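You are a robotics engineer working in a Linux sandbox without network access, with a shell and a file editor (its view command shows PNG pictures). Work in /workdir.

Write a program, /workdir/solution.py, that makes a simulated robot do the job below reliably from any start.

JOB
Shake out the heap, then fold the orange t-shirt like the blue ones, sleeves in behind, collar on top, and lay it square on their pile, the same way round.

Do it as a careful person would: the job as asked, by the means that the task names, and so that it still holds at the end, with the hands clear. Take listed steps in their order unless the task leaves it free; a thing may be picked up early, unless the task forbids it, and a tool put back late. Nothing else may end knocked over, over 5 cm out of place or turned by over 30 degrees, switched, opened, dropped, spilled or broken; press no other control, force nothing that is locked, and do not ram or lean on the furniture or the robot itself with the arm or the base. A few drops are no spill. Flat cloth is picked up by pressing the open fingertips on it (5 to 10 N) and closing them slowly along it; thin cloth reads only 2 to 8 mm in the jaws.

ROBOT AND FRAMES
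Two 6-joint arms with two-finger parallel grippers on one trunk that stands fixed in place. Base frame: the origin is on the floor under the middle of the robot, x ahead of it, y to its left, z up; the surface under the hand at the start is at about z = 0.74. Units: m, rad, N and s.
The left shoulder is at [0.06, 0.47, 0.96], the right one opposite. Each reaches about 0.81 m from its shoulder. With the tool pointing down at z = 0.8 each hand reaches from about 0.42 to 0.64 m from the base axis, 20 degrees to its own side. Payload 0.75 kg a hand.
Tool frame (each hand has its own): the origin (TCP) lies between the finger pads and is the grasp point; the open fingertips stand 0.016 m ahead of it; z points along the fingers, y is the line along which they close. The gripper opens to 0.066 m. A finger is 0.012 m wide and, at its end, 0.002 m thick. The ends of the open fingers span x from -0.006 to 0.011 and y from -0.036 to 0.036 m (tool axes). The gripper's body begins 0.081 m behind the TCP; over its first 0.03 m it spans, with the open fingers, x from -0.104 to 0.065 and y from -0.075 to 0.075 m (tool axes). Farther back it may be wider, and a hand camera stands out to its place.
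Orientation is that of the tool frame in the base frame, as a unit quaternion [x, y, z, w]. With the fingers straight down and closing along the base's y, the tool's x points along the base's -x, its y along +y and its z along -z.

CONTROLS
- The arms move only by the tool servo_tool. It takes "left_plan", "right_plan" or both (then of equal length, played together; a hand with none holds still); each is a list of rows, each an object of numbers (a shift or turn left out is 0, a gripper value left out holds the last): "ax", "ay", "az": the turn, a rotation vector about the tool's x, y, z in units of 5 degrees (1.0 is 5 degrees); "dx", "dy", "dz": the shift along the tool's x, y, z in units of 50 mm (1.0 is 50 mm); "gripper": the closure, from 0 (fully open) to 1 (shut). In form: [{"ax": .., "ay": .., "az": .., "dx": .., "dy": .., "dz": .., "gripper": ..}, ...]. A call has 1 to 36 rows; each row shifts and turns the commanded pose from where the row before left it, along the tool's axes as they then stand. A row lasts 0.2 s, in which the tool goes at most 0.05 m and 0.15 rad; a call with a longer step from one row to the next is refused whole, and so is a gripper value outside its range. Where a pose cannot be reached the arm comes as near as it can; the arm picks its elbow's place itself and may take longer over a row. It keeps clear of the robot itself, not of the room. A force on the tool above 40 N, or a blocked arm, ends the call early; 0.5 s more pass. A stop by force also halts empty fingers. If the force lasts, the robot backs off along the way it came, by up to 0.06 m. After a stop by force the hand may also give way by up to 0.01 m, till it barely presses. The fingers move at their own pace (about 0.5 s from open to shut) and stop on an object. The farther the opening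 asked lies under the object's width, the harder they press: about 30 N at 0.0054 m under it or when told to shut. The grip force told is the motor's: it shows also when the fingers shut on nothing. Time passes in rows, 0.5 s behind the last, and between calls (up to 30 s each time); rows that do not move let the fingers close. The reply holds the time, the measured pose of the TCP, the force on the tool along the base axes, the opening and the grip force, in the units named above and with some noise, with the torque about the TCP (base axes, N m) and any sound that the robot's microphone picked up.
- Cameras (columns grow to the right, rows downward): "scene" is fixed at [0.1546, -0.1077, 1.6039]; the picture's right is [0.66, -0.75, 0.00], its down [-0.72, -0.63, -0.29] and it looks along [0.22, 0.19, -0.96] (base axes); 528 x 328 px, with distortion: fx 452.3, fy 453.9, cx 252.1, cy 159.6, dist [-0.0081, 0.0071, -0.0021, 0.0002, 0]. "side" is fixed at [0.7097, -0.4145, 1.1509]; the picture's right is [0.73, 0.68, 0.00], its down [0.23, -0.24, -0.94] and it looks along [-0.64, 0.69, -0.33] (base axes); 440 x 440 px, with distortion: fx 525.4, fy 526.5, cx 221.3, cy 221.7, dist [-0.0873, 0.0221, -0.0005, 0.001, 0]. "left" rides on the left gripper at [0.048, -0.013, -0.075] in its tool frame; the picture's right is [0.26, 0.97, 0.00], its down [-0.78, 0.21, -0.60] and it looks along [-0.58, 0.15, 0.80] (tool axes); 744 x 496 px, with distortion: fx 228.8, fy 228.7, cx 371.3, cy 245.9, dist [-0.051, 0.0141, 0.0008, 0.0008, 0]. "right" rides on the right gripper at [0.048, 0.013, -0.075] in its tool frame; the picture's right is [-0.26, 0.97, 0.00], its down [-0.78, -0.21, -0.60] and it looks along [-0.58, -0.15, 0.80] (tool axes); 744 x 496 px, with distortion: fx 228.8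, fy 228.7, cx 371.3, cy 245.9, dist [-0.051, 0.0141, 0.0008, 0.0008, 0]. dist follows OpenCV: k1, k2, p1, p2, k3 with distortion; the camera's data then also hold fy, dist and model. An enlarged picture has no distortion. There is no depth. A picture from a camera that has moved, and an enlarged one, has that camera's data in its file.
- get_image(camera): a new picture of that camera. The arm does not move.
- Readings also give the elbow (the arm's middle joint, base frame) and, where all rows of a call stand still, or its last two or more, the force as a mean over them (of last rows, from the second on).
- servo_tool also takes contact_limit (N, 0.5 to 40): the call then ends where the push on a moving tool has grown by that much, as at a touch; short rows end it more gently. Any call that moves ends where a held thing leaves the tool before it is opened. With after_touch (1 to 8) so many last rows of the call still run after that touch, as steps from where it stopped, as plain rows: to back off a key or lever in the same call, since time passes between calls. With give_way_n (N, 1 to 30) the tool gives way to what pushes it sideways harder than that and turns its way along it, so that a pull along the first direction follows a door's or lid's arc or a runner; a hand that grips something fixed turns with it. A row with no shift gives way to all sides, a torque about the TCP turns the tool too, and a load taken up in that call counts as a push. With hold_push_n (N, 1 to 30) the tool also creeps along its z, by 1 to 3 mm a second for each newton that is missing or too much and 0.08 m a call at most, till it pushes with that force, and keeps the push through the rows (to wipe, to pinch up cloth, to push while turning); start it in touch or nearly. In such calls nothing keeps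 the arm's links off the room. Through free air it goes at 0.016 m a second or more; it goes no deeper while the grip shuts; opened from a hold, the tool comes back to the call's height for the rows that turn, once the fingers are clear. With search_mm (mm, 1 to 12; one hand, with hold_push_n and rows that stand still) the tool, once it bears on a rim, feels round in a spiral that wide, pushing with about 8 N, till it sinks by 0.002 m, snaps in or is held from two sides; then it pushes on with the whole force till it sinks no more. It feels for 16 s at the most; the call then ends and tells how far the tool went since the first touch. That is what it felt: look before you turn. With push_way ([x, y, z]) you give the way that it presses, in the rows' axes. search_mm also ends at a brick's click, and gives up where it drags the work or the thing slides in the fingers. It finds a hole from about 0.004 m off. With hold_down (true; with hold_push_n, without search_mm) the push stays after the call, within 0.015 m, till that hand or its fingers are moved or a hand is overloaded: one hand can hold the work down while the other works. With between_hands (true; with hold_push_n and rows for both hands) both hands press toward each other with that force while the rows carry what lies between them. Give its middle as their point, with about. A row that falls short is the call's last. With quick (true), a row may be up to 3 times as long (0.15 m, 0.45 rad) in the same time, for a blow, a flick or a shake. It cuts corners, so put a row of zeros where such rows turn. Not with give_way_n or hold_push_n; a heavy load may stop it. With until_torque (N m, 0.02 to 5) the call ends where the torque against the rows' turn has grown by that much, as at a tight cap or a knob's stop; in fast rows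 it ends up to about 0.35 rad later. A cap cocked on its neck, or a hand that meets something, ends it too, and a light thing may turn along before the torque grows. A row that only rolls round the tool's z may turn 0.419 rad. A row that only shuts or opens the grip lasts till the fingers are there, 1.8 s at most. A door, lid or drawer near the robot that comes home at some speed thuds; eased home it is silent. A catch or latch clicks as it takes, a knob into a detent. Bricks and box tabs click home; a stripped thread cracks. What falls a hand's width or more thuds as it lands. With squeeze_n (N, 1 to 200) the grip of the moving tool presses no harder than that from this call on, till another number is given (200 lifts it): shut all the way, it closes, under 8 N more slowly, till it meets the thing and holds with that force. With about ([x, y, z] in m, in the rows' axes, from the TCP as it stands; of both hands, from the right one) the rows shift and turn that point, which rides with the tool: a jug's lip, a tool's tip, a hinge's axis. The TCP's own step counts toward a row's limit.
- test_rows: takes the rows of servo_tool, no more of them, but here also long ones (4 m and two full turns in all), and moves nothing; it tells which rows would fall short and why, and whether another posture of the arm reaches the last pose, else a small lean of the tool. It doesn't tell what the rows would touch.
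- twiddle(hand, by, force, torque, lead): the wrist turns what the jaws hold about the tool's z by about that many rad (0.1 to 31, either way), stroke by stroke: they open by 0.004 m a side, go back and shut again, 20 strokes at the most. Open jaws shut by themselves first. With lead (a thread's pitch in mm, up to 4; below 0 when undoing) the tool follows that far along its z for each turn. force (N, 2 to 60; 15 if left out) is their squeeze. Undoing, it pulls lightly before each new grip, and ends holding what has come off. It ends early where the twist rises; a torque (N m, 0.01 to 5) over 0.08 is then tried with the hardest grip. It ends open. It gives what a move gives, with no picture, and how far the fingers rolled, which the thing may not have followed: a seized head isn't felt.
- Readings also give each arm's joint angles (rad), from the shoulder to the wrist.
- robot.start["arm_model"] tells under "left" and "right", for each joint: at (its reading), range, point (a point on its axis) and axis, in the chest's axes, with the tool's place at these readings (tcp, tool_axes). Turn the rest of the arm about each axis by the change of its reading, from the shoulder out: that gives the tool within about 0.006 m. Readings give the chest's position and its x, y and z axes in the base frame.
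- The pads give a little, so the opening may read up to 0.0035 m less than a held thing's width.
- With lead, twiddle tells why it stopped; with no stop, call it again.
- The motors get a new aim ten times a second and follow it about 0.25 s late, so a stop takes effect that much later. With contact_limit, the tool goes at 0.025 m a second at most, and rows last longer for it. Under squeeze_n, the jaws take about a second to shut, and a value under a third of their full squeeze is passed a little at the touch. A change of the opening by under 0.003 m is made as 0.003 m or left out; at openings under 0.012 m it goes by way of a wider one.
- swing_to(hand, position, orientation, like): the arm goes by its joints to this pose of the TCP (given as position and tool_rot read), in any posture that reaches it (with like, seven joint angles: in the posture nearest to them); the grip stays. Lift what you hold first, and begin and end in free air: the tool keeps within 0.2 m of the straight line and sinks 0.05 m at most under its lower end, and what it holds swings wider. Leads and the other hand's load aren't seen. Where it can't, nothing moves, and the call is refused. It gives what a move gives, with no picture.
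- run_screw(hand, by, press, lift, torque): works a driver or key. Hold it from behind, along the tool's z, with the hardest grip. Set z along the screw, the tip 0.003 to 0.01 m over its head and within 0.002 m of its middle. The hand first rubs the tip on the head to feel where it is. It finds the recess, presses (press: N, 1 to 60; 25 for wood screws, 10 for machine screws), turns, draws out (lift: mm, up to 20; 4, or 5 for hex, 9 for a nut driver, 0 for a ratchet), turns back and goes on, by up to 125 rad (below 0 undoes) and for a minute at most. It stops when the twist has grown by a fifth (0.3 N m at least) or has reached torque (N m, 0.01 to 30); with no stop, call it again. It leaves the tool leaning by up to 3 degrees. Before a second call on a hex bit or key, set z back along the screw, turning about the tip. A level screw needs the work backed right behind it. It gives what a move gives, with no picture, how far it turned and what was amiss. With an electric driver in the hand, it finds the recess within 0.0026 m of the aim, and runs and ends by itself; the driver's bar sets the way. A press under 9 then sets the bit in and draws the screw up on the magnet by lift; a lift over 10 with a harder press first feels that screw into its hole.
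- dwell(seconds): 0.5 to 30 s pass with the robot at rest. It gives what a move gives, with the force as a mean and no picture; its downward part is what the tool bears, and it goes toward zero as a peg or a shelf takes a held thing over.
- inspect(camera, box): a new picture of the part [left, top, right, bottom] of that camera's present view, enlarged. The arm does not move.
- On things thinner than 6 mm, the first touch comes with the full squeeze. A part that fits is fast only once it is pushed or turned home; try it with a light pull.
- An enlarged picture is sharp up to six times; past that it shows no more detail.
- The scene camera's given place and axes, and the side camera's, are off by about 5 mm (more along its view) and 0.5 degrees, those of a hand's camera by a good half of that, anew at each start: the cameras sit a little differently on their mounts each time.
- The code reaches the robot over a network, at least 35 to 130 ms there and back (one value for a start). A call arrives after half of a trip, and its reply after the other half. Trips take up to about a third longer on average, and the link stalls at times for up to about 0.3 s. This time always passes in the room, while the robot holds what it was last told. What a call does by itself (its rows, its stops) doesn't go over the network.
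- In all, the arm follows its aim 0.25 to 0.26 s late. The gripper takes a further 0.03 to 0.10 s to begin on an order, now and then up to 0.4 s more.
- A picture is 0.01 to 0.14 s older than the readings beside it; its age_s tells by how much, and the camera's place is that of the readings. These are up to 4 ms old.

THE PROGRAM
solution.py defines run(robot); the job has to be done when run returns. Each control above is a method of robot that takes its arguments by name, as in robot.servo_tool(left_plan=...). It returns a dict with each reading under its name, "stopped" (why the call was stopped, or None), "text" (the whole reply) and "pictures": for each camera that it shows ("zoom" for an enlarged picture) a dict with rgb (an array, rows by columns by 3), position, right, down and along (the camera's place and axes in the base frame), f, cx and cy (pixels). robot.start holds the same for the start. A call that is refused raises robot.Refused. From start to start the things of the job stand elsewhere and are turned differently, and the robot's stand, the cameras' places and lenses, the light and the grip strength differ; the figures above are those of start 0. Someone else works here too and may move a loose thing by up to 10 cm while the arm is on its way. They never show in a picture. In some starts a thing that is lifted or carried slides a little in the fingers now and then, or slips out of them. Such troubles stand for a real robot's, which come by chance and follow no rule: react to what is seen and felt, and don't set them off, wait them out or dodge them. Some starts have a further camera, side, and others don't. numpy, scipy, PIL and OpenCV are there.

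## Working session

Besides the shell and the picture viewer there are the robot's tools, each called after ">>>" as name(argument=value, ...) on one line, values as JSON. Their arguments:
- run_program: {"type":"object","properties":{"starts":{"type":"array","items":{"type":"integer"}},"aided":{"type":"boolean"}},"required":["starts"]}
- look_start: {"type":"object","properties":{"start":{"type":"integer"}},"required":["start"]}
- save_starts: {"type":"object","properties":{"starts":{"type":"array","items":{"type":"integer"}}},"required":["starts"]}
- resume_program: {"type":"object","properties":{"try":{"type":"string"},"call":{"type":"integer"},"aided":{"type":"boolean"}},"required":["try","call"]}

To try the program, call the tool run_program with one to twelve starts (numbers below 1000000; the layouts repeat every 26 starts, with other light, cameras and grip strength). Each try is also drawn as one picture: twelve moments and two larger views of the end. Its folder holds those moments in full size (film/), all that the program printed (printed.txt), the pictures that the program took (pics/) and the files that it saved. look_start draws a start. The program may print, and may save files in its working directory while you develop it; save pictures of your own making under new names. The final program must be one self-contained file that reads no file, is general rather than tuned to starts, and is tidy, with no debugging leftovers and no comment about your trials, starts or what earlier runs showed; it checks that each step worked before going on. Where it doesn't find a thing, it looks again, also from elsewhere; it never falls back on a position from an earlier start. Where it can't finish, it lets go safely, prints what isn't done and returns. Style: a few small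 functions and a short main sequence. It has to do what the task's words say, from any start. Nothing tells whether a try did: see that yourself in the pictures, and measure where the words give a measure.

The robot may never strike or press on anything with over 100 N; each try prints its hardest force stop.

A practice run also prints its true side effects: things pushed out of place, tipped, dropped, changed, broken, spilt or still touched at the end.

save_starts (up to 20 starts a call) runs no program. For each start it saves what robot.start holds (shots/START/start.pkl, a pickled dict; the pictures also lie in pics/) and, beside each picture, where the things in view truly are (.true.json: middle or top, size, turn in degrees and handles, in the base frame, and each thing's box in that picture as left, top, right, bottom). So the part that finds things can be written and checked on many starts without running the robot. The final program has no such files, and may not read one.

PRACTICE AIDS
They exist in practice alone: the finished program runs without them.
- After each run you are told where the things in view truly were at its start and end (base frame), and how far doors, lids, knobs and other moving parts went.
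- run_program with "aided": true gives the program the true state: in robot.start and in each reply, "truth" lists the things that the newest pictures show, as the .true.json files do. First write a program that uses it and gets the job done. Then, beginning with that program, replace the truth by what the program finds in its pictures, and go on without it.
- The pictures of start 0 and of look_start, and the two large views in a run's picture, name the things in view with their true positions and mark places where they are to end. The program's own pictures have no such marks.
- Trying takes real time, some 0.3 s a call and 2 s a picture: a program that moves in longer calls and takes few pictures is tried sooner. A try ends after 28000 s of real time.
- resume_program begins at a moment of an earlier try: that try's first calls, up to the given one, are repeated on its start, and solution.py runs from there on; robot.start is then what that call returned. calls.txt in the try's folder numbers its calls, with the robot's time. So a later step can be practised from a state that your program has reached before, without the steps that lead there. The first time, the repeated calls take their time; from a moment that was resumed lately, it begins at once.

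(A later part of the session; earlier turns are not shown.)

```bash
cd /workdir && ./ez
```

```text
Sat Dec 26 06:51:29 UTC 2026
  ok: the shirt is not folded neatly [ 0.566 -0.058 -4.111  0.222  0.227  0.855]
PILE [0.463, -0.464, -0.091, 0.19, 0.223, 0.92]
TROUBLE nothing is seen to measure
  ok: the shirt is not folded neatly [ 0.745 -0.232 -4.208  0.215  0.239  0.829]
PILE [0.463, -0.462, 1.43, 0.19, 0.224, 0.915]
TROUBLE nothing is seen to measure
  ok: the shirt is not folded neatly [ 0.75  -0.226 -0.429  0.215  0.238  0.831]
PILE [0.463, -0.463, 1.431, 0.19, 0.224, 0.914]
TROUBLE nothing is seen to measure
TROUBLE the left hand cannot get at [ 0.74 -0.12]
TROUBLE the left hand cannot get at [ 0.73 -0.12]
TROUBLE the left hand cannot get at [ 0.73 -0.12]
TROUBLE the left hand cannot get at [ 0.73 -0.12]
TROUBLE the left hand cannot get at [ 0.73 -0.12]
TROUBLE the left hand cannot get at [ 0.73 -0.12]
TROUBLE the left hand cannot get at [ 0.73 -0.12]
TROUBLE the left hand cannot get at [ 0.73 -0.12]
TROUBLE the left hand cannot get at [ 0.74 -0.12]
TROUBLE the left hand cannot get at [ 0.74 -0.12]
TROUBLE the left hand cannot get at [ 0.73 -0.12]
TROUBLE the left hand cannot get at [ 0.73 -0.12]
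TROUBLE the left hand cannot get at [ 0.73 -0.12]
TROUBLE the left hand cannot get at [ 0.73 -0.12]
TROUBLE the left hand cannot get at [ 0.73 -0.12]
TROUBLE the left hand cannot get at [ 0.73 -0.12]
TROUBLE the left hand cannot get at [ 0.73 -0.12]
TROUBLE the left hand cannot get at [ 0.73 -0.12]
TROUBLE the left hand cannot get at [ 0.74 -0.12]
TROUBLE the left hand cannot get at [ 0.73 -0.12]
TROUBLE the left hand cannot get at [ 0.73 -0.12]
TROUBLE the left hand cannot get at [ 0.73 -0.12]
TROUBLE the left hand cannot get at [ 0.73 -0.12]
TROUBLE the left hand cannot get at [ 0.74 -0.12]
TROUBLE the left hand cannot get at [ 0.74 -0.12]
TROUBLE the left hand cannot get at [ 0.73 -0.12]
TROUBLE the left hand cannot get at [ 0.73 -0.12]
TROUBLE the left hand cannot get at [ 0.73 -0.12]
TROUBLE the left hand cannot get at [ 0.73 -0.12]
TROUBLE the left hand cannot get at [ 0.73 -0.12]
TROUBLE the left hand cannot get at [ 0.73 -0.12]
TROUBLE the left hand cannot get at [ 0.74 -0.12]
TROUBLE the left hand cannot get at [ 0.73 -0.12]
TROUBLE the left hand cannot get at [ 0.73 -0.12]
TROUBLE the left hand cannot get at [ 0.73 -0.12]
TROUBLE the left hand cannot get at [ 0.73 -0.12]
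TROUBLE the left hand cannot get at [ 0.73 -0.12]
TROUBLE the left hand cannot get at [ 0.73 -0.12]
TROUBLE the left hand cannot get at [ 0.73 -0.12]
TROUBLE the left hand cannot get at [ 0.74 -0.12]
TROUBLE the left hand cannot get at [ 0.73 -0.12]
TROUBLE the left hand cannot get at [ 0.73 -0.12]
TROUBLE the left hand cannot get at [ 0.73 -0.12]
TROUBLE the left hand cannot get at [ 0.74 -0.12]
TROUBLE the left hand cannot get at [ 0.73 -0.12]
TROUBLE the left hand cannot get at [ 0.73 -0.12]
TROUBLE the left hand cannot get at [ 0.74 -0.12]
TROUBLE the left hand cannot get at [ 0.73 -0.12]
TROUBLE the left hand cannot get at [ 0.73 -0.12]
TROUBLE the left hand cannot get at [ 0.74 -0.12]
TROUBLE the left hand cannot get at [ 0.74 -0.12]
TROUBLE the left hand cannot get at [ 0.73 -0.12]
TROUBLE the left hand cannot get at [ 0.73 -0.12]
TROUBLE the left hand cannot get at [ 0.73 -0.12]
TROUBLE the left hand cannot get at [ 0.73 -0.12]
TROUBLE the left hand cannot get at [ 0.73 -0.12]
TROUBLE the left hand cannot get at [ 0.73 -0.12]
TROUBLE the left hand cannot get at [ 0.73 -0.12]
TROUBLE the left hand cannot get at [ 0.74 -0.12]
TROUBLE the left hand cannot get at [ 0.73 -0.12]
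TROUBLE the left hand cannot get at [ 0.74 -0.12]
TROUBLE the left hand cannot get at [ 0.74 -0.12]
TROUBLE the left hand cannot get at [ 0.74 -0.12]
TROUBLE the left hand cannot get at [ 0.73 -0.12]
TROUBLE the left hand cannot get at [ 0.73 -0.12]
TROUBLE the left hand cannot get at [ 0.73 -0.12]
TROUBLE the left hand cannot get at [ 0.73 -0.12]
TROUBLE the left hand cannot get at [ 0.73 -0.12]
TROUBLE the left hand cannot get at [ 0.73 -0.12]
TROUBLE the left hand cannot get at [ 0.73 -0.12]
TROUBLE the left hand cannot get at [ 0.74 -0.12]
TROUBLE the left hand cannot get at [ 0.73 -0.12]
TROUBLE the left hand cannot get at [ 0.73 -0.12]
TROUBLE the left hand cannot get at [ 0.74 -0.12]
TROUBLE the left hand cannot get at [ 0.73 -0.12]
TROUBLE the left hand cannot get at [ 0.74 -0.12]
TROUBLE the left hand cannot get at [ 0.74 -0.12]
TROUBLE the left hand cannot get at [ 0.73 -0.12]
TROUBLE the left hand cannot get at [ 0.73 -0.12]
TROUBLE the left hand cannot get at [ 0.73 -0.12]
TROUBLE the left hand cannot get at [ 0.73 -0.12]
TROUBLE the left hand cannot get at [ 0.74 -0.12]
TROUBLE the left hand cannot get at [ 0.73 -0.12]
TROUBLE the left hand cannot get at [ 0.73 -0.12]
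TROUBLE the left hand cannot get at [ 0.73 -0.12]
TROUBLE the left hand cannot get at [ 0.73 -0.12]
TROUBLE the left hand cannot get at [ 0.73 -0.12]
TROUBLE the left hand cannot get at [ 0.73 -0.12]
TROUBLE the left hand cannot get at [ 0.74 -0.12]
TROUBLE the left hand cannot get at [ 0.73 -0.12]
TROUBLE the left hand cannot get at [ 0.73 -0.12]
TROUBLE the left hand cannot get at [ 0.73 -0.12]
TROUBLE the left hand cannot get at [ 0.73 -0.12]
TROUBLE the left hand cannot get at [ 0.74 -0.12]
TROUBLE the left hand cannot get at [ 0.73 -0.12]
TROUBLE the left hand cannot get at [ 0.73 -0.12]
TROUBLE the left hand cannot get at [ 0.73 -0.12]
TROUBLE the left hand cannot get at [ 0.73 -0.12]
TROUBLE the left hand cannot get at [ 0.73 -0.12]
TROUBLE the left hand cannot get at [ 0.73 -0.12]
TROUBLE the left hand cannot get at [ 0.73 -0.12]
TROUBLE the left hand cannot get at [ 0.73 -0.12]
TROUBLE the left hand cannot get at [ 0.73 -0.12]
TROUBLE the left hand cannot get at [ 0.74 -0.12]
TROUBLE the left hand cannot get at [ 0.73 -0.12]
TROUBLE the left hand cannot get at [ 0.73 -0.12]
TROUBLE the left hand cannot get at [ 0.73 -0.12]
TROUBLE the left hand cannot get at [ 0.73 -0.12]
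TROUBLE the left hand cannot get at [ 0.74 -0.12]
TROUBLE the left hand cannot get at [ 0.73 -0.12]
TROUBLE the left hand cannot get at [ 0.74 -0.12]
TROUBLE the left hand cannot get at [ 0.74 -0.12]
TROUBLE the left hand cannot get at [ 0.73 -0.12]
TROUBLE the left hand cannot get at [ 0.73 -0.12]
TROUBLE the left hand cannot get at [ 0.73 -0.12]
TROUBLE the left hand cannot get at [ 0.73 -0.12]
TROUBLE the left hand cannot get at [ 0.73 -0.12]
TROUBLE the left hand cannot get at [ 0.73 -0.12]
TROUBLE the left hand cannot get at [ 0.73 -0.12]
TROUBLE the left hand cannot get at [ 0.73 -0.12]
TROUBLE the left hand cannot get at [ 0.73 -0.12]
TROUBLE the left hand cannot get at [ 0.73 -0.12]
TROUBLE the left hand cannot get at [ 0.74 -0.12]
TROUBLE the left hand cannot get at [ 0.74 -0.12]
TROUBLE the left hand cannot get at [ 0.73 -0.12]
TROUBLE the left hand cannot get at [ 0.73 -0.12]
TROUBLE the left hand cannot get at [ 0.73 -0.12]
TROUBLE the left hand cannot get at [ 0.73 -0.12]
TROUBLE the left hand cannot get at [ 0.73 -0.12]
TROUBLE the left hand cannot get at [ 0.73 -0.12]
TROUBLE the left hand cannot get at [ 0.73 -0.12]
TROUBLE the left hand cannot get at [ 0.73 -0.12]
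TROUBLE the left hand cannot get at [ 0.74 -0.12]
TROUBLE the left hand cannot get at [ 0.73 -0.12]
TROUBLE the left hand cannot get at [ 0.73 -0.12]
TROUBLE the left hand cannot get at [ 0.74 -0.12]
TROUBLE the left hand cannot get at [ 0.73 -0.12]
TROUBLE the left hand cannot get at [ 0.73 -0.12]
TROUBLE the left hand cannot get at [ 0.73 -0.12]
TROUBLE the left hand cannot get at [ 0.73 -0.12]
TROUBLE the left hand cannot get at [ 0.73 -0.12]
TROUBLE the left hand cannot get at [ 0.73 -0.12]
TROUBLE the left hand cannot get at [ 0.73 -0.12]
TROUBLE the left hand cannot get at [ 0.73 -0.12]
TROUBLE the left hand cannot get at [ 0.73 -0.12]
TROUBLE the left hand cannot get at [ 0.73 -0.12]
TROUBLE the left hand cannot get at [ 0.74 -0.12]
TROUBLE the left hand cannot get at [ 0.73 -0.12]
TROUBLE the left hand cannot get at [ 0.73 -0.12]
TROUBLE the left hand cannot get at [ 0.73 -0.12]
TROUBLE the left hand cannot get at [ 0.73 -0.12]
TROUBLE the left hand cannot get at [ 0.73 -0.12]
TROUBLE the left hand cannot get at [ 0.73 -0.12]
TROUBLE the left hand cannot get at [ 0.74 -0.12]
TROUBLE the left hand cannot get at [ 0.73 -0.12]
TROUBLE the left hand cannot get at [ 0.73 -0.12]
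TROUBLE the left hand cannot get at [ 0.74 -0.12]
TROUBLE the left hand cannot get at [ 0.74 -0.12]
TROUBLE the left hand cannot get at [ 0.74 -0.12]
TROUBLE the left hand cannot get at [ 0.73 -0.12]
TROUBLE the left hand cannot get at [ 0.73 -0.12]
TROUBLE the left hand cannot get at [ 0.73 -0.12]
TROUBLE the left hand cannot get at [ 0.74 -0.12]
TROUBLE the left hand cannot get at [ 0.73 -0.12]
TROUBLE the left hand cannot get at [ 0.73 -0.12]
TROUBLE the left hand cannot get at [ 0.73 -0.12]
TROUBLE the left hand cannot get at [ 0.73 -0.12]
TROUBLE the left hand cannot get at [ 0.73 -0.12]
TROUBLE the left hand cannot get at [ 0.73 -0.12]
TROUBLE the left hand cannot get at [ 0.73 -0.12]
TROUBLE the left hand cannot get at [ 0.73 -0.12]
TROUBLE the left hand cannot get at [ 0.74 -0.12]
TROUBLE the left hand cannot get at [ 0.73 -0.12]
TROUBLE the left hand cannot get at [ 0.73 -0.12]
TROUBLE the left hand cannot get at [ 0.73 -0.12]
TROUBLE the left hand cannot get at [ 0.73 -0.12]
TROUBLE the left hand cannot get at [ 0.74 -0.12]
TROUBLE the left hand cannot get at [ 0.73 -0.12]
TROUBLE the left hand cannot get at [ 0.73 -0.12]
TROUBLE the left hand cannot get at [ 0.74 -0.12]
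TROUBLE the left hand cannot get at [ 0.73 -0.12]
TROUBLE the left hand cannot get at [ 0.73 -0.12]
TROUBLE the left hand cannot get at [ 0.73 -0.12]
TROUBLE the left hand cannot get at [ 0.73 -0.12]
TROUBLE the left hand cannot get at [ 0.73 -0.12]
TROUBLE the left hand cannot get at [ 0.73 -0.12]
TROUBLE the left hand cannot get at [ 0.73 -0.12]
TROUBLE the left hand cannot get at [ 0.73 -0.12]
TROUBLE the left hand cannot get at [ 0.73 -0.12]
TROUBLE the left hand cannot get at [ 0.73 -0.12]
TROUBLE the left hand cannot get at [ 0.73 -0.12]
TROUBLE the left hand cannot get at [ 0.73 -0.12]
TROUBLE the left hand cannot get at [ 0.73 -0.12]
TROUBLE the left hand cannot get at [ 0.73 -0.12]
TROUBLE the left hand cannot get at [ 0.73 -0.12]
TROUBLE the left hand cannot get at [ 0.73 -0.12]
TROUBLE the left hand cannot get at [ 0.73 -0.12]
TROUBLE the left hand cannot get at [ 0.73 -0.12]
TROUBLE the left hand cannot get at [ 0.73 -0.12]
TROUBLE the left hand cannot get at [ 0.73 -0.12]
TROUBLE the left hand cannot get at [ 0.74 -0.12]
TROUBLE the left hand cannot get at [ 0.73 -0.12]
TROUBLE the left hand cannot get at [ 0.73 -0.12]
TROUBLE the left hand cannot get at [ 0.73 -0.12]
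TROUBLE the left hand cannot get at [ 0.74 -0.12]
TROUBLE the left hand cannot get at [ 0.74 -0.12]
TROUBLE the left hand cannot get at [ 0.74 -0.12]
TROUBLE the left hand cannot get at [ 0.73 -0.12]
TROUBLE the left hand cannot get at [ 0.73 -0.12]
TROUBLE the left hand cannot get at [ 0.73 -0.12]
TROUBLE the left hand cannot get at [ 0.73 -0.12]
TROUBLE the left hand cannot get at [ 0.74 -0.12]
TROUBLE the left hand cannot get at [ 0.73 -0.12]
TROUBLE the left hand cannot get at [ 0.73 -0.12]
TROUBLE the left hand cannot get at [ 0.73 -0.12]
TROUBLE the left hand cannot get at [ 0.73 -0.12]
TROUBLE the left hand cannot get at [ 0.73 -0.12]
TROUBLE the left hand cannot get at [ 0.73 -0.12]
TROUBLE the left hand cannot get at [ 0.73 -0.12]
TROUBLE the left hand cannot get at [ 0.73 -0.12]
TROUBLE the left hand cannot get at [ 0.74 -0.12]
TROUBLE the left hand cannot get at [ 0.73 -0.12]
TROUBLE the left hand cannot get at [ 0.73 -0.12]
TROUBLE the left hand cannot get at [ 0.73 -0.12]
TROUBLE the left hand cannot get at [ 0.73 -0.12]
TROUBLE the left hand cannot get at [ 0.74 -0.12]
TROUBLE the left hand cannot get at [ 0.73 -0.12]
TROUBLE the left hand cannot get at [ 0.74 -0.12]
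TROUBLE the left hand cannot get at [ 0.74 -0.12]
TROUBLE the left hand cannot get at [ 0.73 -0.12]
TROUBLE the left hand cannot get at [ 0.74 -0.12]
TROUBLE the left hand cannot get at [ 0.73 -0.12]
TROUBLE the left hand cannot get at [ 0.73 -0.12]
TROUBLE the left hand cannot get at [ 0.73 -0.12]
TROUBLE the left hand cannot get at [ 0.74 -0.12]
TROUBLE the left hand cannot get at [ 0.73 -0.12]
TROUBLE the left hand cannot get at [ 0.73 -0.12]
TROUBLE the left hand cannot get at [ 0.73 -0.12]
TROUBLE the left hand cannot get at [ 0.74 -0.12]
TROUBLE the left hand cannot get at [ 0.73 -0.12]
TROUBLE the left hand cannot get at [ 0.73 -0.12]
TROUBLE the left hand cannot get at [ 0.74 -0.12]
TROUBLE the left hand cannot get at [ 0.74 -0.12]
TROUBLE the left hand cannot get at [ 0.73 -0.12]
TROUBLE the left hand cannot get at [ 0.74 -0.12]
TROUBLE the left hand cannot get at [ 0.73 -0.12]
TROUBLE the left hand cannot get at [ 0.73 -0.12]
TROUBLE the left hand cannot get at [ 0.74 -0.12]
TROUBLE the left hand cannot get at [ 0.74 -0.12]
TROUBLE the left hand cannot get at [ 0.74 -0.12]
TROUBLE the left hand cannot get at [ 0.73 -0.12]
TROUBLE the left hand cannot get at [ 0.73 -0.12]
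TROUBLE the left hand cannot get at [ 0.73 -0.12]
TROUBLE the left hand cannot get at [ 0.73 -0.12]
TROUBLE the left hand cannot get at [ 0.73 -0.12]
TROUBLE the left hand cannot get at [ 0.73 -0.12]
TROUBLE the left hand cannot get at [ 0.73 -0.12]
TROUBLE the left hand cannot get at [ 0.74 -0.12]
TROUBLE the left hand cannot get at [ 0.73 -0.12]
TROUBLE the left hand cannot get at [ 0.74 -0.12]
TROUBLE the left hand cannot get at [ 0.73 -0.12]
TROUBLE the left hand cannot get at [ 0.73 -0.12]
TROUBLE the left hand cannot get at [ 0.74 -0.12]
TROUBLE the left hand cannot get at [ 0.73 -0.12]
TROUBLE the left hand cannot get at [ 0.73 -0.12]
TROUBLE the left hand cannot get at [ 0.74 -0.12]
TROUBLE the left hand cannot get at [ 0.73 -0.12]
TROUBLE the left hand cannot get at [ 0.73 -0.12]
TROUBLE the left hand cannot get at [ 0.73 -0.12]
TROUBLE the left hand cannot get at [ 0.73 -0.12]
TROUBLE the left hand cannot get at [ 0.73 -0.12]
TROUBLE the left hand cannot get at [ 0.73 -0.12]
TROUBLE the left hand cannot get at [ 0.73 -0.12]
TROUBLE the left hand cannot get at [ 0.73 -0.12]
TROUBLE the left hand cannot get at [ 0.73 -0.12]
TROUBLE the left hand cannot get at [ 0.74 -0.12]
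TROUBLE the left hand cannot get at [ 0.73 -0.12]
TROUBLE the left hand cannot get at [ 0.74 -0.12]
TROUBLE the left hand cannot get at [ 0.73 -0.12]
TROUBLE the left hand cannot get at [ 0.73 -0.12]
TROUBLE the left hand cannot get at [ 0.73 -0.12]
TROUBLE the left hand cannot get at [ 0.73 -0.12]
TROUBLE the left hand cannot get at [ 0.73 -0.12]
TROUBLE the left hand cannot get at [ 0.73 -0.12]
TROUBLE the left hand cannot get at [ 0.73 -0.12]
TROUBLE the left hand cannot get at [ 0.74 -0.12]
TROUBLE the left hand cannot get at [ 0.73 -0.12]
TROUBLE the left hand cannot get at [ 0.73 -0.12]
TROUBLE the left hand cannot get at [ 0.74 -0.12]
< truncated lines 300-6522 >
TROUBLE the left hand cannot get at [ 0.73 -0.12]
TROUBLE the left hand cannot get at [ 0.74 -0.12]
TROUBLE the left hand cannot get at [ 0.74 -0.12]
TROUBLE the left hand cannot get at [ 0.74 -0.12]
TROUBLE the left hand cannot get at [ 0.73 -0.12]
TROUBLE the left hand cannot get at [ 0.73 -0.12]
TROUBLE the left hand cannot get at [ 0.73 -0.12]
TROUBLE the left hand cannot get at [ 0.74 -0.12]
TROUBLE the left hand cannot get at [ 0.73 -0.12]
TROUBLE the left hand cannot get at [ 0.74 -0.12]
TROUBLE the left hand cannot get at [ 0.73 -0.12]
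TROUBLE the left hand cannot get at [ 0.73 -0.12]
TROUBLE the left hand cannot get at [ 0.73 -0.12]
TROUBLE the left hand cannot get at [ 0.74 -0.12]
TROUBLE the left hand cannot get at [ 0.73 -0.12]
TROUBLE the left hand cannot get at [ 0.73 -0.12]
TROUBLE the left hand cannot get at [ 0.73 -0.12]
TROUBLE the left hand cannot get at [ 0.73 -0.12]
TROUBLE the left hand cannot get at [ 0.73 -0.12]
TROUBLE the left hand cannot get at [ 0.74 -0.12]
TROUBLE the left hand cannot get at [ 0.73 -0.12]
TROUBLE the left hand cannot get at [ 0.73 -0.12]
TROUBLE the left hand cannot get at [ 0.74 -0.12]
TROUBLE the left hand cannot get at [ 0.73 -0.12]
TROUBLE the left hand cannot get at [ 0.74 -0.12]
TROUBLE the left hand cannot get at [ 0.73 -0.12]
TROUBLE the left hand cannot get at [ 0.73 -0.12]
TROUBLE the left hand cannot get at [ 0.73 -0.12]
TROUBLE the left hand cannot get at [ 0.73 -0.12]
TROUBLE the left hand cannot get at [ 0.73 -0.12]
TROUBLE the left hand cannot get at [ 0.74 -0.12]
TROUBLE the left hand cannot get at [ 0.74 -0.12]
TROUBLE the left hand cannot get at [ 0.73 -0.12]
TROUBLE the left hand cannot get at [ 0.74 -0.12]
TROUBLE the left hand cannot get at [ 0.73 -0.12]
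TROUBLE the left hand cannot get at [ 0.73 -0.12]
TROUBLE the left hand cannot get at [ 0.74 -0.12]
TROUBLE the left hand cannot get at [ 0.73 -0.12]
TROUBLE the left hand cannot get at [ 0.73 -0.12]
TROUBLE the left hand cannot get at [ 0.73 -0.12]
TROUBLE the left hand cannot get at [ 0.74 -0.12]
TROUBLE the left hand cannot get at [ 0.74 -0.12]
TROUBLE the left hand cannot get at [ 0.73 -0.12]
TROUBLE the left hand cannot get at [ 0.74 -0.12]
TROUBLE the left hand cannot get at [ 0.73 -0.12]
TROUBLE the left hand cannot get at [ 0.73 -0.12]
TROUBLE the left hand cannot get at [ 0.73 -0.12]
TROUBLE the left hand cannot get at [ 0.73 -0.12]
TROUBLE the left hand cannot get at [ 0.73 -0.12]
TROUBLE the left hand cannot get at [ 0.73 -0.12]
TROUBLE the left hand cannot get at [ 0.73 -0.12]
TROUBLE the left hand cannot get at [ 0.74 -0.12]
TROUBLE the left hand cannot get at [ 0.74 -0.12]
TROUBLE the left hand cannot get at [ 0.73 -0.12]
TROUBLE the left hand cannot get at [ 0.73 -0.12]
TROUBLE the left hand cannot get at [ 0.74 -0.12]
TROUBLE the left hand cannot get at [ 0.73 -0.12]
TROUBLE the left hand cannot get at [ 0.73 -0.12]
TROUBLE the left hand cannot get at [ 0.74 -0.12]
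TROUBLE the left hand cannot get at [ 0.73 -0.12]
TROUBLE the left hand cannot get at [ 0.73 -0.12]
TROUBLE the left hand cannot get at [ 0.73 -0.12]
TROUBLE the left hand cannot get at [ 0.73 -0.12]
TROUBLE the left hand cannot get at [ 0.73 -0.12]
TROUBLE the left hand cannot get at [ 0.73 -0.12]
TROUBLE the left hand cannot get at [ 0.73 -0.12]
TROUBLE the left hand cannot get at [ 0.73 -0.12]
TROUBLE the left hand cannot get at [ 0.73 -0.12]
TROUBLE the left hand cannot get at [ 0.73 -0.12]
TROUBLE the left hand cannot get at [ 0.73 -0.12]
TROUBLE the left hand cannot get at [ 0.73 -0.12]
TROUBLE the left hand cannot get at [ 0.73 -0.12]
TROUBLE the left hand cannot get at [ 0.73 -0.12]
TROUBLE the left hand cannot get at [ 0.73 -0.12]
TROUBLE the left hand cannot get at [ 0.73 -0.12]
TROUBLE the left hand cannot get at [ 0.73 -0.12]
TROUBLE the left hand cannot get at [ 0.73 -0.12]
TROUBLE the left hand cannot get at [ 0.73 -0.12]
TROUBLE the left hand cannot get at [ 0.73 -0.12]
TROUBLE the left hand cannot get at [ 0.73 -0.12]
TROUBLE the left hand cannot get at [ 0.74 -0.12]
TROUBLE the left hand cannot get at [ 0.73 -0.12]
TROUBLE the left hand cannot get at [ 0.73 -0.12]
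TROUBLE the left hand cannot get at [ 0.73 -0.12]
TROUBLE the left hand cannot get at [ 0.73 -0.12]
TROUBLE the left hand cannot get at [ 0.74 -0.12]
TROUBLE the left hand cannot get at [ 0.73 -0.12]
TROUBLE the left hand cannot get at [ 0.73 -0.12]
TROUBLE the left hand cannot get at [ 0.73 -0.12]
TROUBLE the left hand cannot get at [ 0.73 -0.12]
TROUBLE the left hand cannot get at [ 0.73 -0.12]
TROUBLE the left hand cannot get at [ 0.73 -0.12]
TROUBLE the left hand cannot get at [ 0.74 -0.12]
TROUBLE the left hand cannot get at [ 0.73 -0.12]
TROUBLE the left hand cannot get at [ 0.73 -0.12]
TROUBLE the left hand cannot get at [ 0.73 -0.12]
TROUBLE the left hand cannot get at [ 0.73 -0.12]
TROUBLE the left hand cannot get at [ 0.73 -0.12]
TROUBLE the left hand cannot get at [ 0.73 -0.12]
TROUBLE the left hand cannot get at [ 0.74 -0.12]
TROUBLE the left hand cannot get at [ 0.73 -0.12]
TROUBLE the left hand cannot get at [ 0.73 -0.12]
TROUBLE the left hand cannot get at [ 0.73 -0.12]
TROUBLE the left hand cannot get at [ 0.73 -0.12]
TROUBLE the left hand cannot get at [ 0.73 -0.12]
TROUBLE the left hand cannot get at [ 0.73 -0.12]
TROUBLE the left hand cannot get at [ 0.73 -0.12]
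TROUBLE the left hand cannot get at [ 0.74 -0.12]
TROUBLE the left hand cannot get at [ 0.74 -0.12]
TROUBLE the left hand cannot get at [ 0.73 -0.12]
TROUBLE the left hand cannot get at [ 0.74 -0.12]
TROUBLE the left hand cannot get at [ 0.73 -0.12]
TROUBLE the left hand cannot get at [ 0.73 -0.12]
TROUBLE the left hand cannot get at [ 0.73 -0.12]
TROUBLE the left hand cannot get at [ 0.73 -0.12]
TROUBLE the left hand cannot get at [ 0.74 -0.12]
TROUBLE the left hand cannot get at [ 0.74 -0.12]
TROUBLE the left hand cannot get at [ 0.74 -0.12]
TROUBLE the left hand cannot get at [ 0.74 -0.12]
TROUBLE the left hand cannot get at [ 0.74 -0.12]
TROUBLE the left hand cannot get at [ 0.74 -0.12]
TROUBLE the left hand cannot get at [ 0.73 -0.12]
TROUBLE the left hand cannot get at [ 0.74 -0.12]
TROUBLE the left hand cannot get at [ 0.74 -0.12]
TROUBLE the left hand cannot get at [ 0.73 -0.12]
TROUBLE the left hand cannot get at [ 0.73 -0.12]
TROUBLE the left hand cannot get at [ 0.73 -0.12]
TROUBLE the left hand cannot get at [ 0.73 -0.12]
TROUBLE the left hand cannot get at [ 0.74 -0.12]
TROUBLE the left hand cannot get at [ 0.73 -0.12]
TROUBLE the left hand cannot get at [ 0.73 -0.12]
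TROUBLE the left hand cannot get at [ 0.74 -0.12]
TROUBLE the left hand cannot get at [ 0.73 -0.12]
TROUBLE the left hand cannot get at [ 0.74 -0.12]
TROUBLE the left hand cannot get at [ 0.73 -0.12]
TROUBLE the left hand cannot get at [ 0.73 -0.12]
TROUBLE the left hand cannot get at [ 0.73 -0.12]
TROUBLE the left hand cannot get at [ 0.73 -0.12]
TROUBLE the left hand cannot get at [ 0.73 -0.12]
TROUBLE the left hand cannot get at [ 0.74 -0.12]
TROUBLE the left hand cannot get at [ 0.73 -0.12]
TROUBLE the left hand cannot get at [ 0.73 -0.12]
TROUBLE the left hand cannot get at [ 0.73 -0.12]
TROUBLE the left hand cannot get at [ 0.73 -0.12]
TROUBLE the left hand cannot get at [ 0.73 -0.12]
TROUBLE the left hand cannot get at [ 0.73 -0.12]
TROUBLE the left hand cannot get at [ 0.74 -0.12]
TROUBLE the left hand cannot get at [ 0.73 -0.12]
TROUBLE the left hand cannot get at [ 0.73 -0.12]
TROUBLE the left hand cannot get at [ 0.73 -0.12]
TROUBLE the left hand cannot get at [ 0.73 -0.12]
TROUBLE the left hand cannot get at [ 0.73 -0.12]
TROUBLE the left hand cannot get at [ 0.73 -0.12]
TROUBLE the left hand cannot get at [ 0.73 -0.12]
TROUBLE the left hand cannot get at [ 0.74 -0.12]
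TROUBLE the left hand cannot get at [ 0.73 -0.12]
TROUBLE the left hand cannot get at [ 0.74 -0.12]
TROUBLE the left hand cannot get at [ 0.73 -0.12]
TROUBLE the left hand cannot get at [ 0.74 -0.12]
TROUBLE the left hand cannot get at [ 0.73 -0.12]
TROUBLE the left hand cannot get at [ 0.73 -0.12]
TROUBLE the left hand cannot get at [ 0.73 -0.12]
TROUBLE the left hand cannot get at [ 0.73 -0.12]
TROUBLE the left hand cannot get at [ 0.74 -0.12]
TROUBLE the left hand cannot get at [ 0.74 -0.12]
TROUBLE the left hand cannot get at [ 0.74 -0.12]
TROUBLE the left hand cannot get at [ 0.73 -0.12]
TROUBLE the left hand cannot get at [ 0.73 -0.12]
TROUBLE the left hand cannot get at [ 0.73 -0.12]
TROUBLE the left hand cannot get at [ 0.73 -0.12]
TROUBLE the left hand cannot get at [ 0.73 -0.12]
TROUBLE the left hand cannot get at [ 0.74 -0.12]
TROUBLE the left hand cannot get at [ 0.73 -0.12]
TROUBLE the left hand cannot get at [ 0.74 -0.12]
TROUBLE the left hand cannot get at [ 0.73 -0.12]
TROUBLE the left hand cannot get at [ 0.74 -0.12]
TROUBLE the left hand cannot get at [ 0.73 -0.12]
TROUBLE the left hand cannot get at [ 0.73 -0.12]
TROUBLE the left hand cannot get at [ 0.74 -0.12]
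TROUBLE the left hand cannot get at [ 0.73 -0.12]
TROUBLE the left hand cannot get at [ 0.73 -0.12]
TROUBLE the left hand cannot get at [ 0.73 -0.12]
TROUBLE the left hand cannot get at [ 0.74 -0.12]
TROUBLE the left hand cannot get at [ 0.74 -0.12]
TROUBLE the left hand cannot get at [ 0.74 -0.12]
TROUBLE the left hand cannot get at [ 0.73 -0.12]
TROUBLE the left hand cannot get at [ 0.73 -0.12]
TROUBLE the left hand cannot get at [ 0.73 -0.12]
TROUBLE the left hand cannot get at [ 0.73 -0.12]
TROUBLE the left hand cannot get at [ 0.73 -0.12]
TROUBLE the left hand cannot get at [ 0.73 -0.12]
TROUBLE the left hand cannot get at [ 0.73 -0.12]
TROUBLE the left hand cannot get at [ 0.73 -0.12]
TROUBLE the left hand cannot get at [ 0.73 -0.12]
TROUBLE the left hand cannot get at [ 0.73 -0.12]
TROUBLE the left hand cannot get at [ 0.73 -0.12]
TROUBLE the left hand cannot get at [ 0.73 -0.12]
TROUBLE the left hand cannot get at [ 0.73 -0.12]
TROUBLE the left hand cannot get at [ 0.74 -0.12]
TROUBLE the left hand cannot get at [ 0.73 -0.12]
TROUBLE the left hand cannot get at [ 0.73 -0.12]
TROUBLE the left hand cannot get at [ 0.73 -0.12]
TROUBLE the left hand cannot get at [ 0.73 -0.12]
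TROUBLE the left hand cannot get at [ 0.73 -0.12]
TROUBLE the left hand cannot get at [ 0.73 -0.12]
TROUBLE the left hand cannot get at [ 0.74 -0.12]
TROUBLE the left hand cannot get at [ 0.73 -0.12]
TROUBLE the left hand cannot get at [ 0.73 -0.12]
TROUBLE the left hand cannot get at [ 0.74 -0.12]
TROUBLE the left hand cannot get at [ 0.73 -0.12]
TROUBLE the left hand cannot get at [ 0.73 -0.12]
TROUBLE the left hand cannot get at [ 0.74 -0.12]
TROUBLE the left hand cannot get at [ 0.73 -0.12]
TROUBLE the left hand cannot get at [ 0.73 -0.12]
TROUBLE the left hand cannot get at [ 0.73 -0.12]
TROUBLE the left hand cannot get at [ 0.73 -0.12]
TROUBLE the left hand cannot get at [ 0.73 -0.12]
TROUBLE the left hand cannot get at [ 0.73 -0.12]
TROUBLE the left hand cannot get at [ 0.73 -0.12]
TROUBLE the left hand cannot get at [ 0.73 -0.12]
TROUBLE the left hand cannot get at [ 0.73 -0.12]
TROUBLE the left hand cannot get at [ 0.73 -0.12]
TROUBLE the left hand cannot get at [ 0.73 -0.12]
TROUBLE the left hand cannot get at [ 0.74 -0.12]
TROUBLE the left hand cannot get at [ 0.73 -0.12]
TROUBLE the left hand cannot get at [ 0.73 -0.12]
TROUBLE the left hand cannot get at [ 0.73 -0.12]
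TROUBLE the left hand cannot get at [ 0.74 -0.12]
TROUBLE the left hand cannot get at [ 0.73 -0.12]
TROUBLE the left hand cannot get at [ 0.73 -0.12]
TROUBLE the left hand cannot get at [ 0.73 -0.12]
TROUBLE the left hand cannot get at [ 0.73 -0.12]
TROUBLE the left hand cannot get at [ 0.73 -0.12]
TROUBLE the left hand cannot get at [ 0.73 -0.12]
TROUBLE the left hand cannot get at [ 0.73 -0.12]
TROUBLE the left hand cannot get at [ 0.73 -0.12]
TROUBLE the left hand cannot get at [ 0.73 -0.12]
TROUBLE the left hand cannot get at [ 0.74 -0.12]
TROUBLE the left hand cannot get at [ 0.73 -0.12]
TROUBLE the left hand cannot get at [ 0.73 -0.12]
TROUBLE the left hand cannot get at [ 0.73 -0.12]
TROUBLE the left hand cannot get at [ 0.73 -0.12]
TROUBLE the left hand cannot get at [ 0.73 -0.12]
TROUBLE the left hand cannot get at [ 0.73 -0.12]
TROUBLE the left hand cannot get at [ 0.73 -0.12]
TROUBLE the left hand cannot get at [ 0.73 -0.12]
TROUBLE the left hand cannot get at [ 0.73 -0.12]
TROUBLE the left hand cannot get at [ 0.73 -0.12]
TROUBLE the left hand cannot get at [ 0.73 -0.12]
TROUBLE the left hand cannot get at [ 0.74 -0.12]
TROUBLE the left hand cannot get at [ 0.73 -0.12]
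TROUBLE the left hand cannot get at [ 0.73 -0.12]
TROUBLE the left hand cannot get at [ 0.73 -0.12]
TROUBLE the left hand cannot get at [ 0.73 -0.12]
TROUBLE the left hand cannot get at [ 0.73 -0.12]
TROUBLE the left hand cannot get at [ 0.73 -0.12]
TROUBLE the left hand cannot get at [ 0.74 -0.12]
TROUBLE the left hand cannot get at [ 0.74 -0.12]
TROUBLE the left hand cannot get at [ 0.74 -0.12]
TROUBLE the left hand cannot get at [ 0.74 -0.12]
TROUBLE the left hand cannot get at [ 0.73 -0.12]
TROUBLE the left hand cannot get at [ 0.74 -0.12]
TROUBLE the left hand cannot get at [ 0.74 -0.12]
TROUBLE the left hand cannot get at [ 0.74 -0.12]
TROUBLE the left hand cannot get at [ 0.73 -0.12]
TROUBLE the left hand cannot get at [ 0.73 -0.12]
TROUBLE the left hand cannot get at [ 0.74 -0.12]
TROUBLE the left hand cannot get at [ 0.73 -0.12]
TROUBLE the left hand cannot get at [ 0.73 -0.12]
TROUBLE the left hand cannot get at [ 0.73 -0.12]
TROUBLE the left hand cannot get at [ 0.73 -0.12]
TROUBLE the left hand cannot get at [ 0.73 -0.12]
TROUBLE the left hand cannot get at [ 0.73 -0.12]
TROUBLE the left hand cannot get at [ 0.73 -0.12]
TROUBLE the left hand cannot get at [ 0.73 -0.12]
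TROUBLE the left hand cannot get at [ 0.73 -0.12]
TROUBLE the left hand cannot get at [ 0.74 -0.12]
TROUBLE the left hand cannot get at [ 0.74 -0.12]
TROUBLE the left hand cannot get at [ 0.73 -0.12]
TROUBLE the left hand cannot get at [ 0.74 -0.12]
TROUBLE the left hand cannot get at [ 0.73 -0.12]
TROUBLE the left hand cannot get at [ 0.73 -0.12]
TROUBLE the left hand cannot get at [ 0.73 -0.12]
TROUBLE the left hand cannot get at [ 0.74 -0.12]
TROUBLE the left hand cannot get at [ 0.74 -0.12]
TROUBLE the left hand cannot get at [ 0.73 -0.12]
TROUBLE the left hand cannot get at [ 0.73 -0.12]
TROUBLE the left hand cannot get at [ 0.73 -0.12]
TROUBLE the left hand cannot get at [ 0.73 -0.12]
TROUBLE the left hand cannot get at [ 0.73 -0.12]
TROUBLE the left hand cannot get at [ 0.73 -0.12]
TROUBLE the left hand cannot get at [ 0.73 -0.12]
TROUBLE the left hand cannot get at [ 0.73 -0.12]
TROUBLE the left hand cannot get at [ 0.73 -0.12]
TROUBLE the left hand cannot get at [ 0.74 -0.12]
TROUBLE the left hand cannot get at [ 0.73 -0.12]
TROUBLE the left hand cannot get at [ 0.74 -0.12]
TROUBLE the left hand cannot get at [ 0.73 -0.12]
TROUBLE the left hand cannot get at [ 0.73 -0.12]ls: cannot access 'runs/063_start61/pics/*zoom*.png': No such file or directory
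```

View /workdir/t.png

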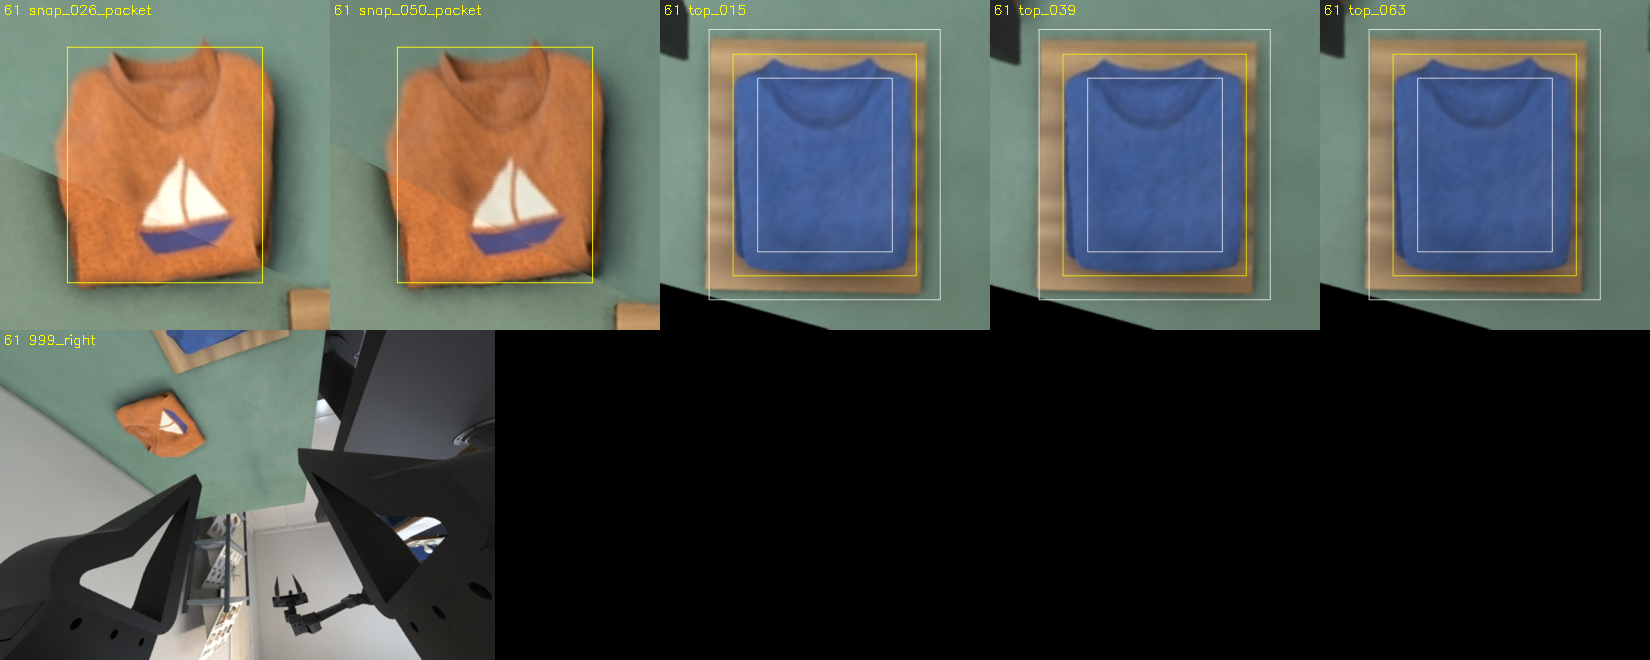

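```bash
cd /workdir && rm -rf runs/063_start61/chart_* runs/063_start61/pics/[0-9][0-9][0-9][0-9]* ; (find runs/063_start61 -name 'chart_*' -delete; find runs/063_start61/pics -name '[0-9][0-9][0-9][0-9]*' -delete); df -h /workdir | tail -1; ./snaps 062 spread:0,near:0,smooth:0 220 52,53,54,55,59,60,61,62,63
```

```text
/dev/vda        252G  3.1G   79G   4% /
bash: /bin/rm: Argument list too long
```

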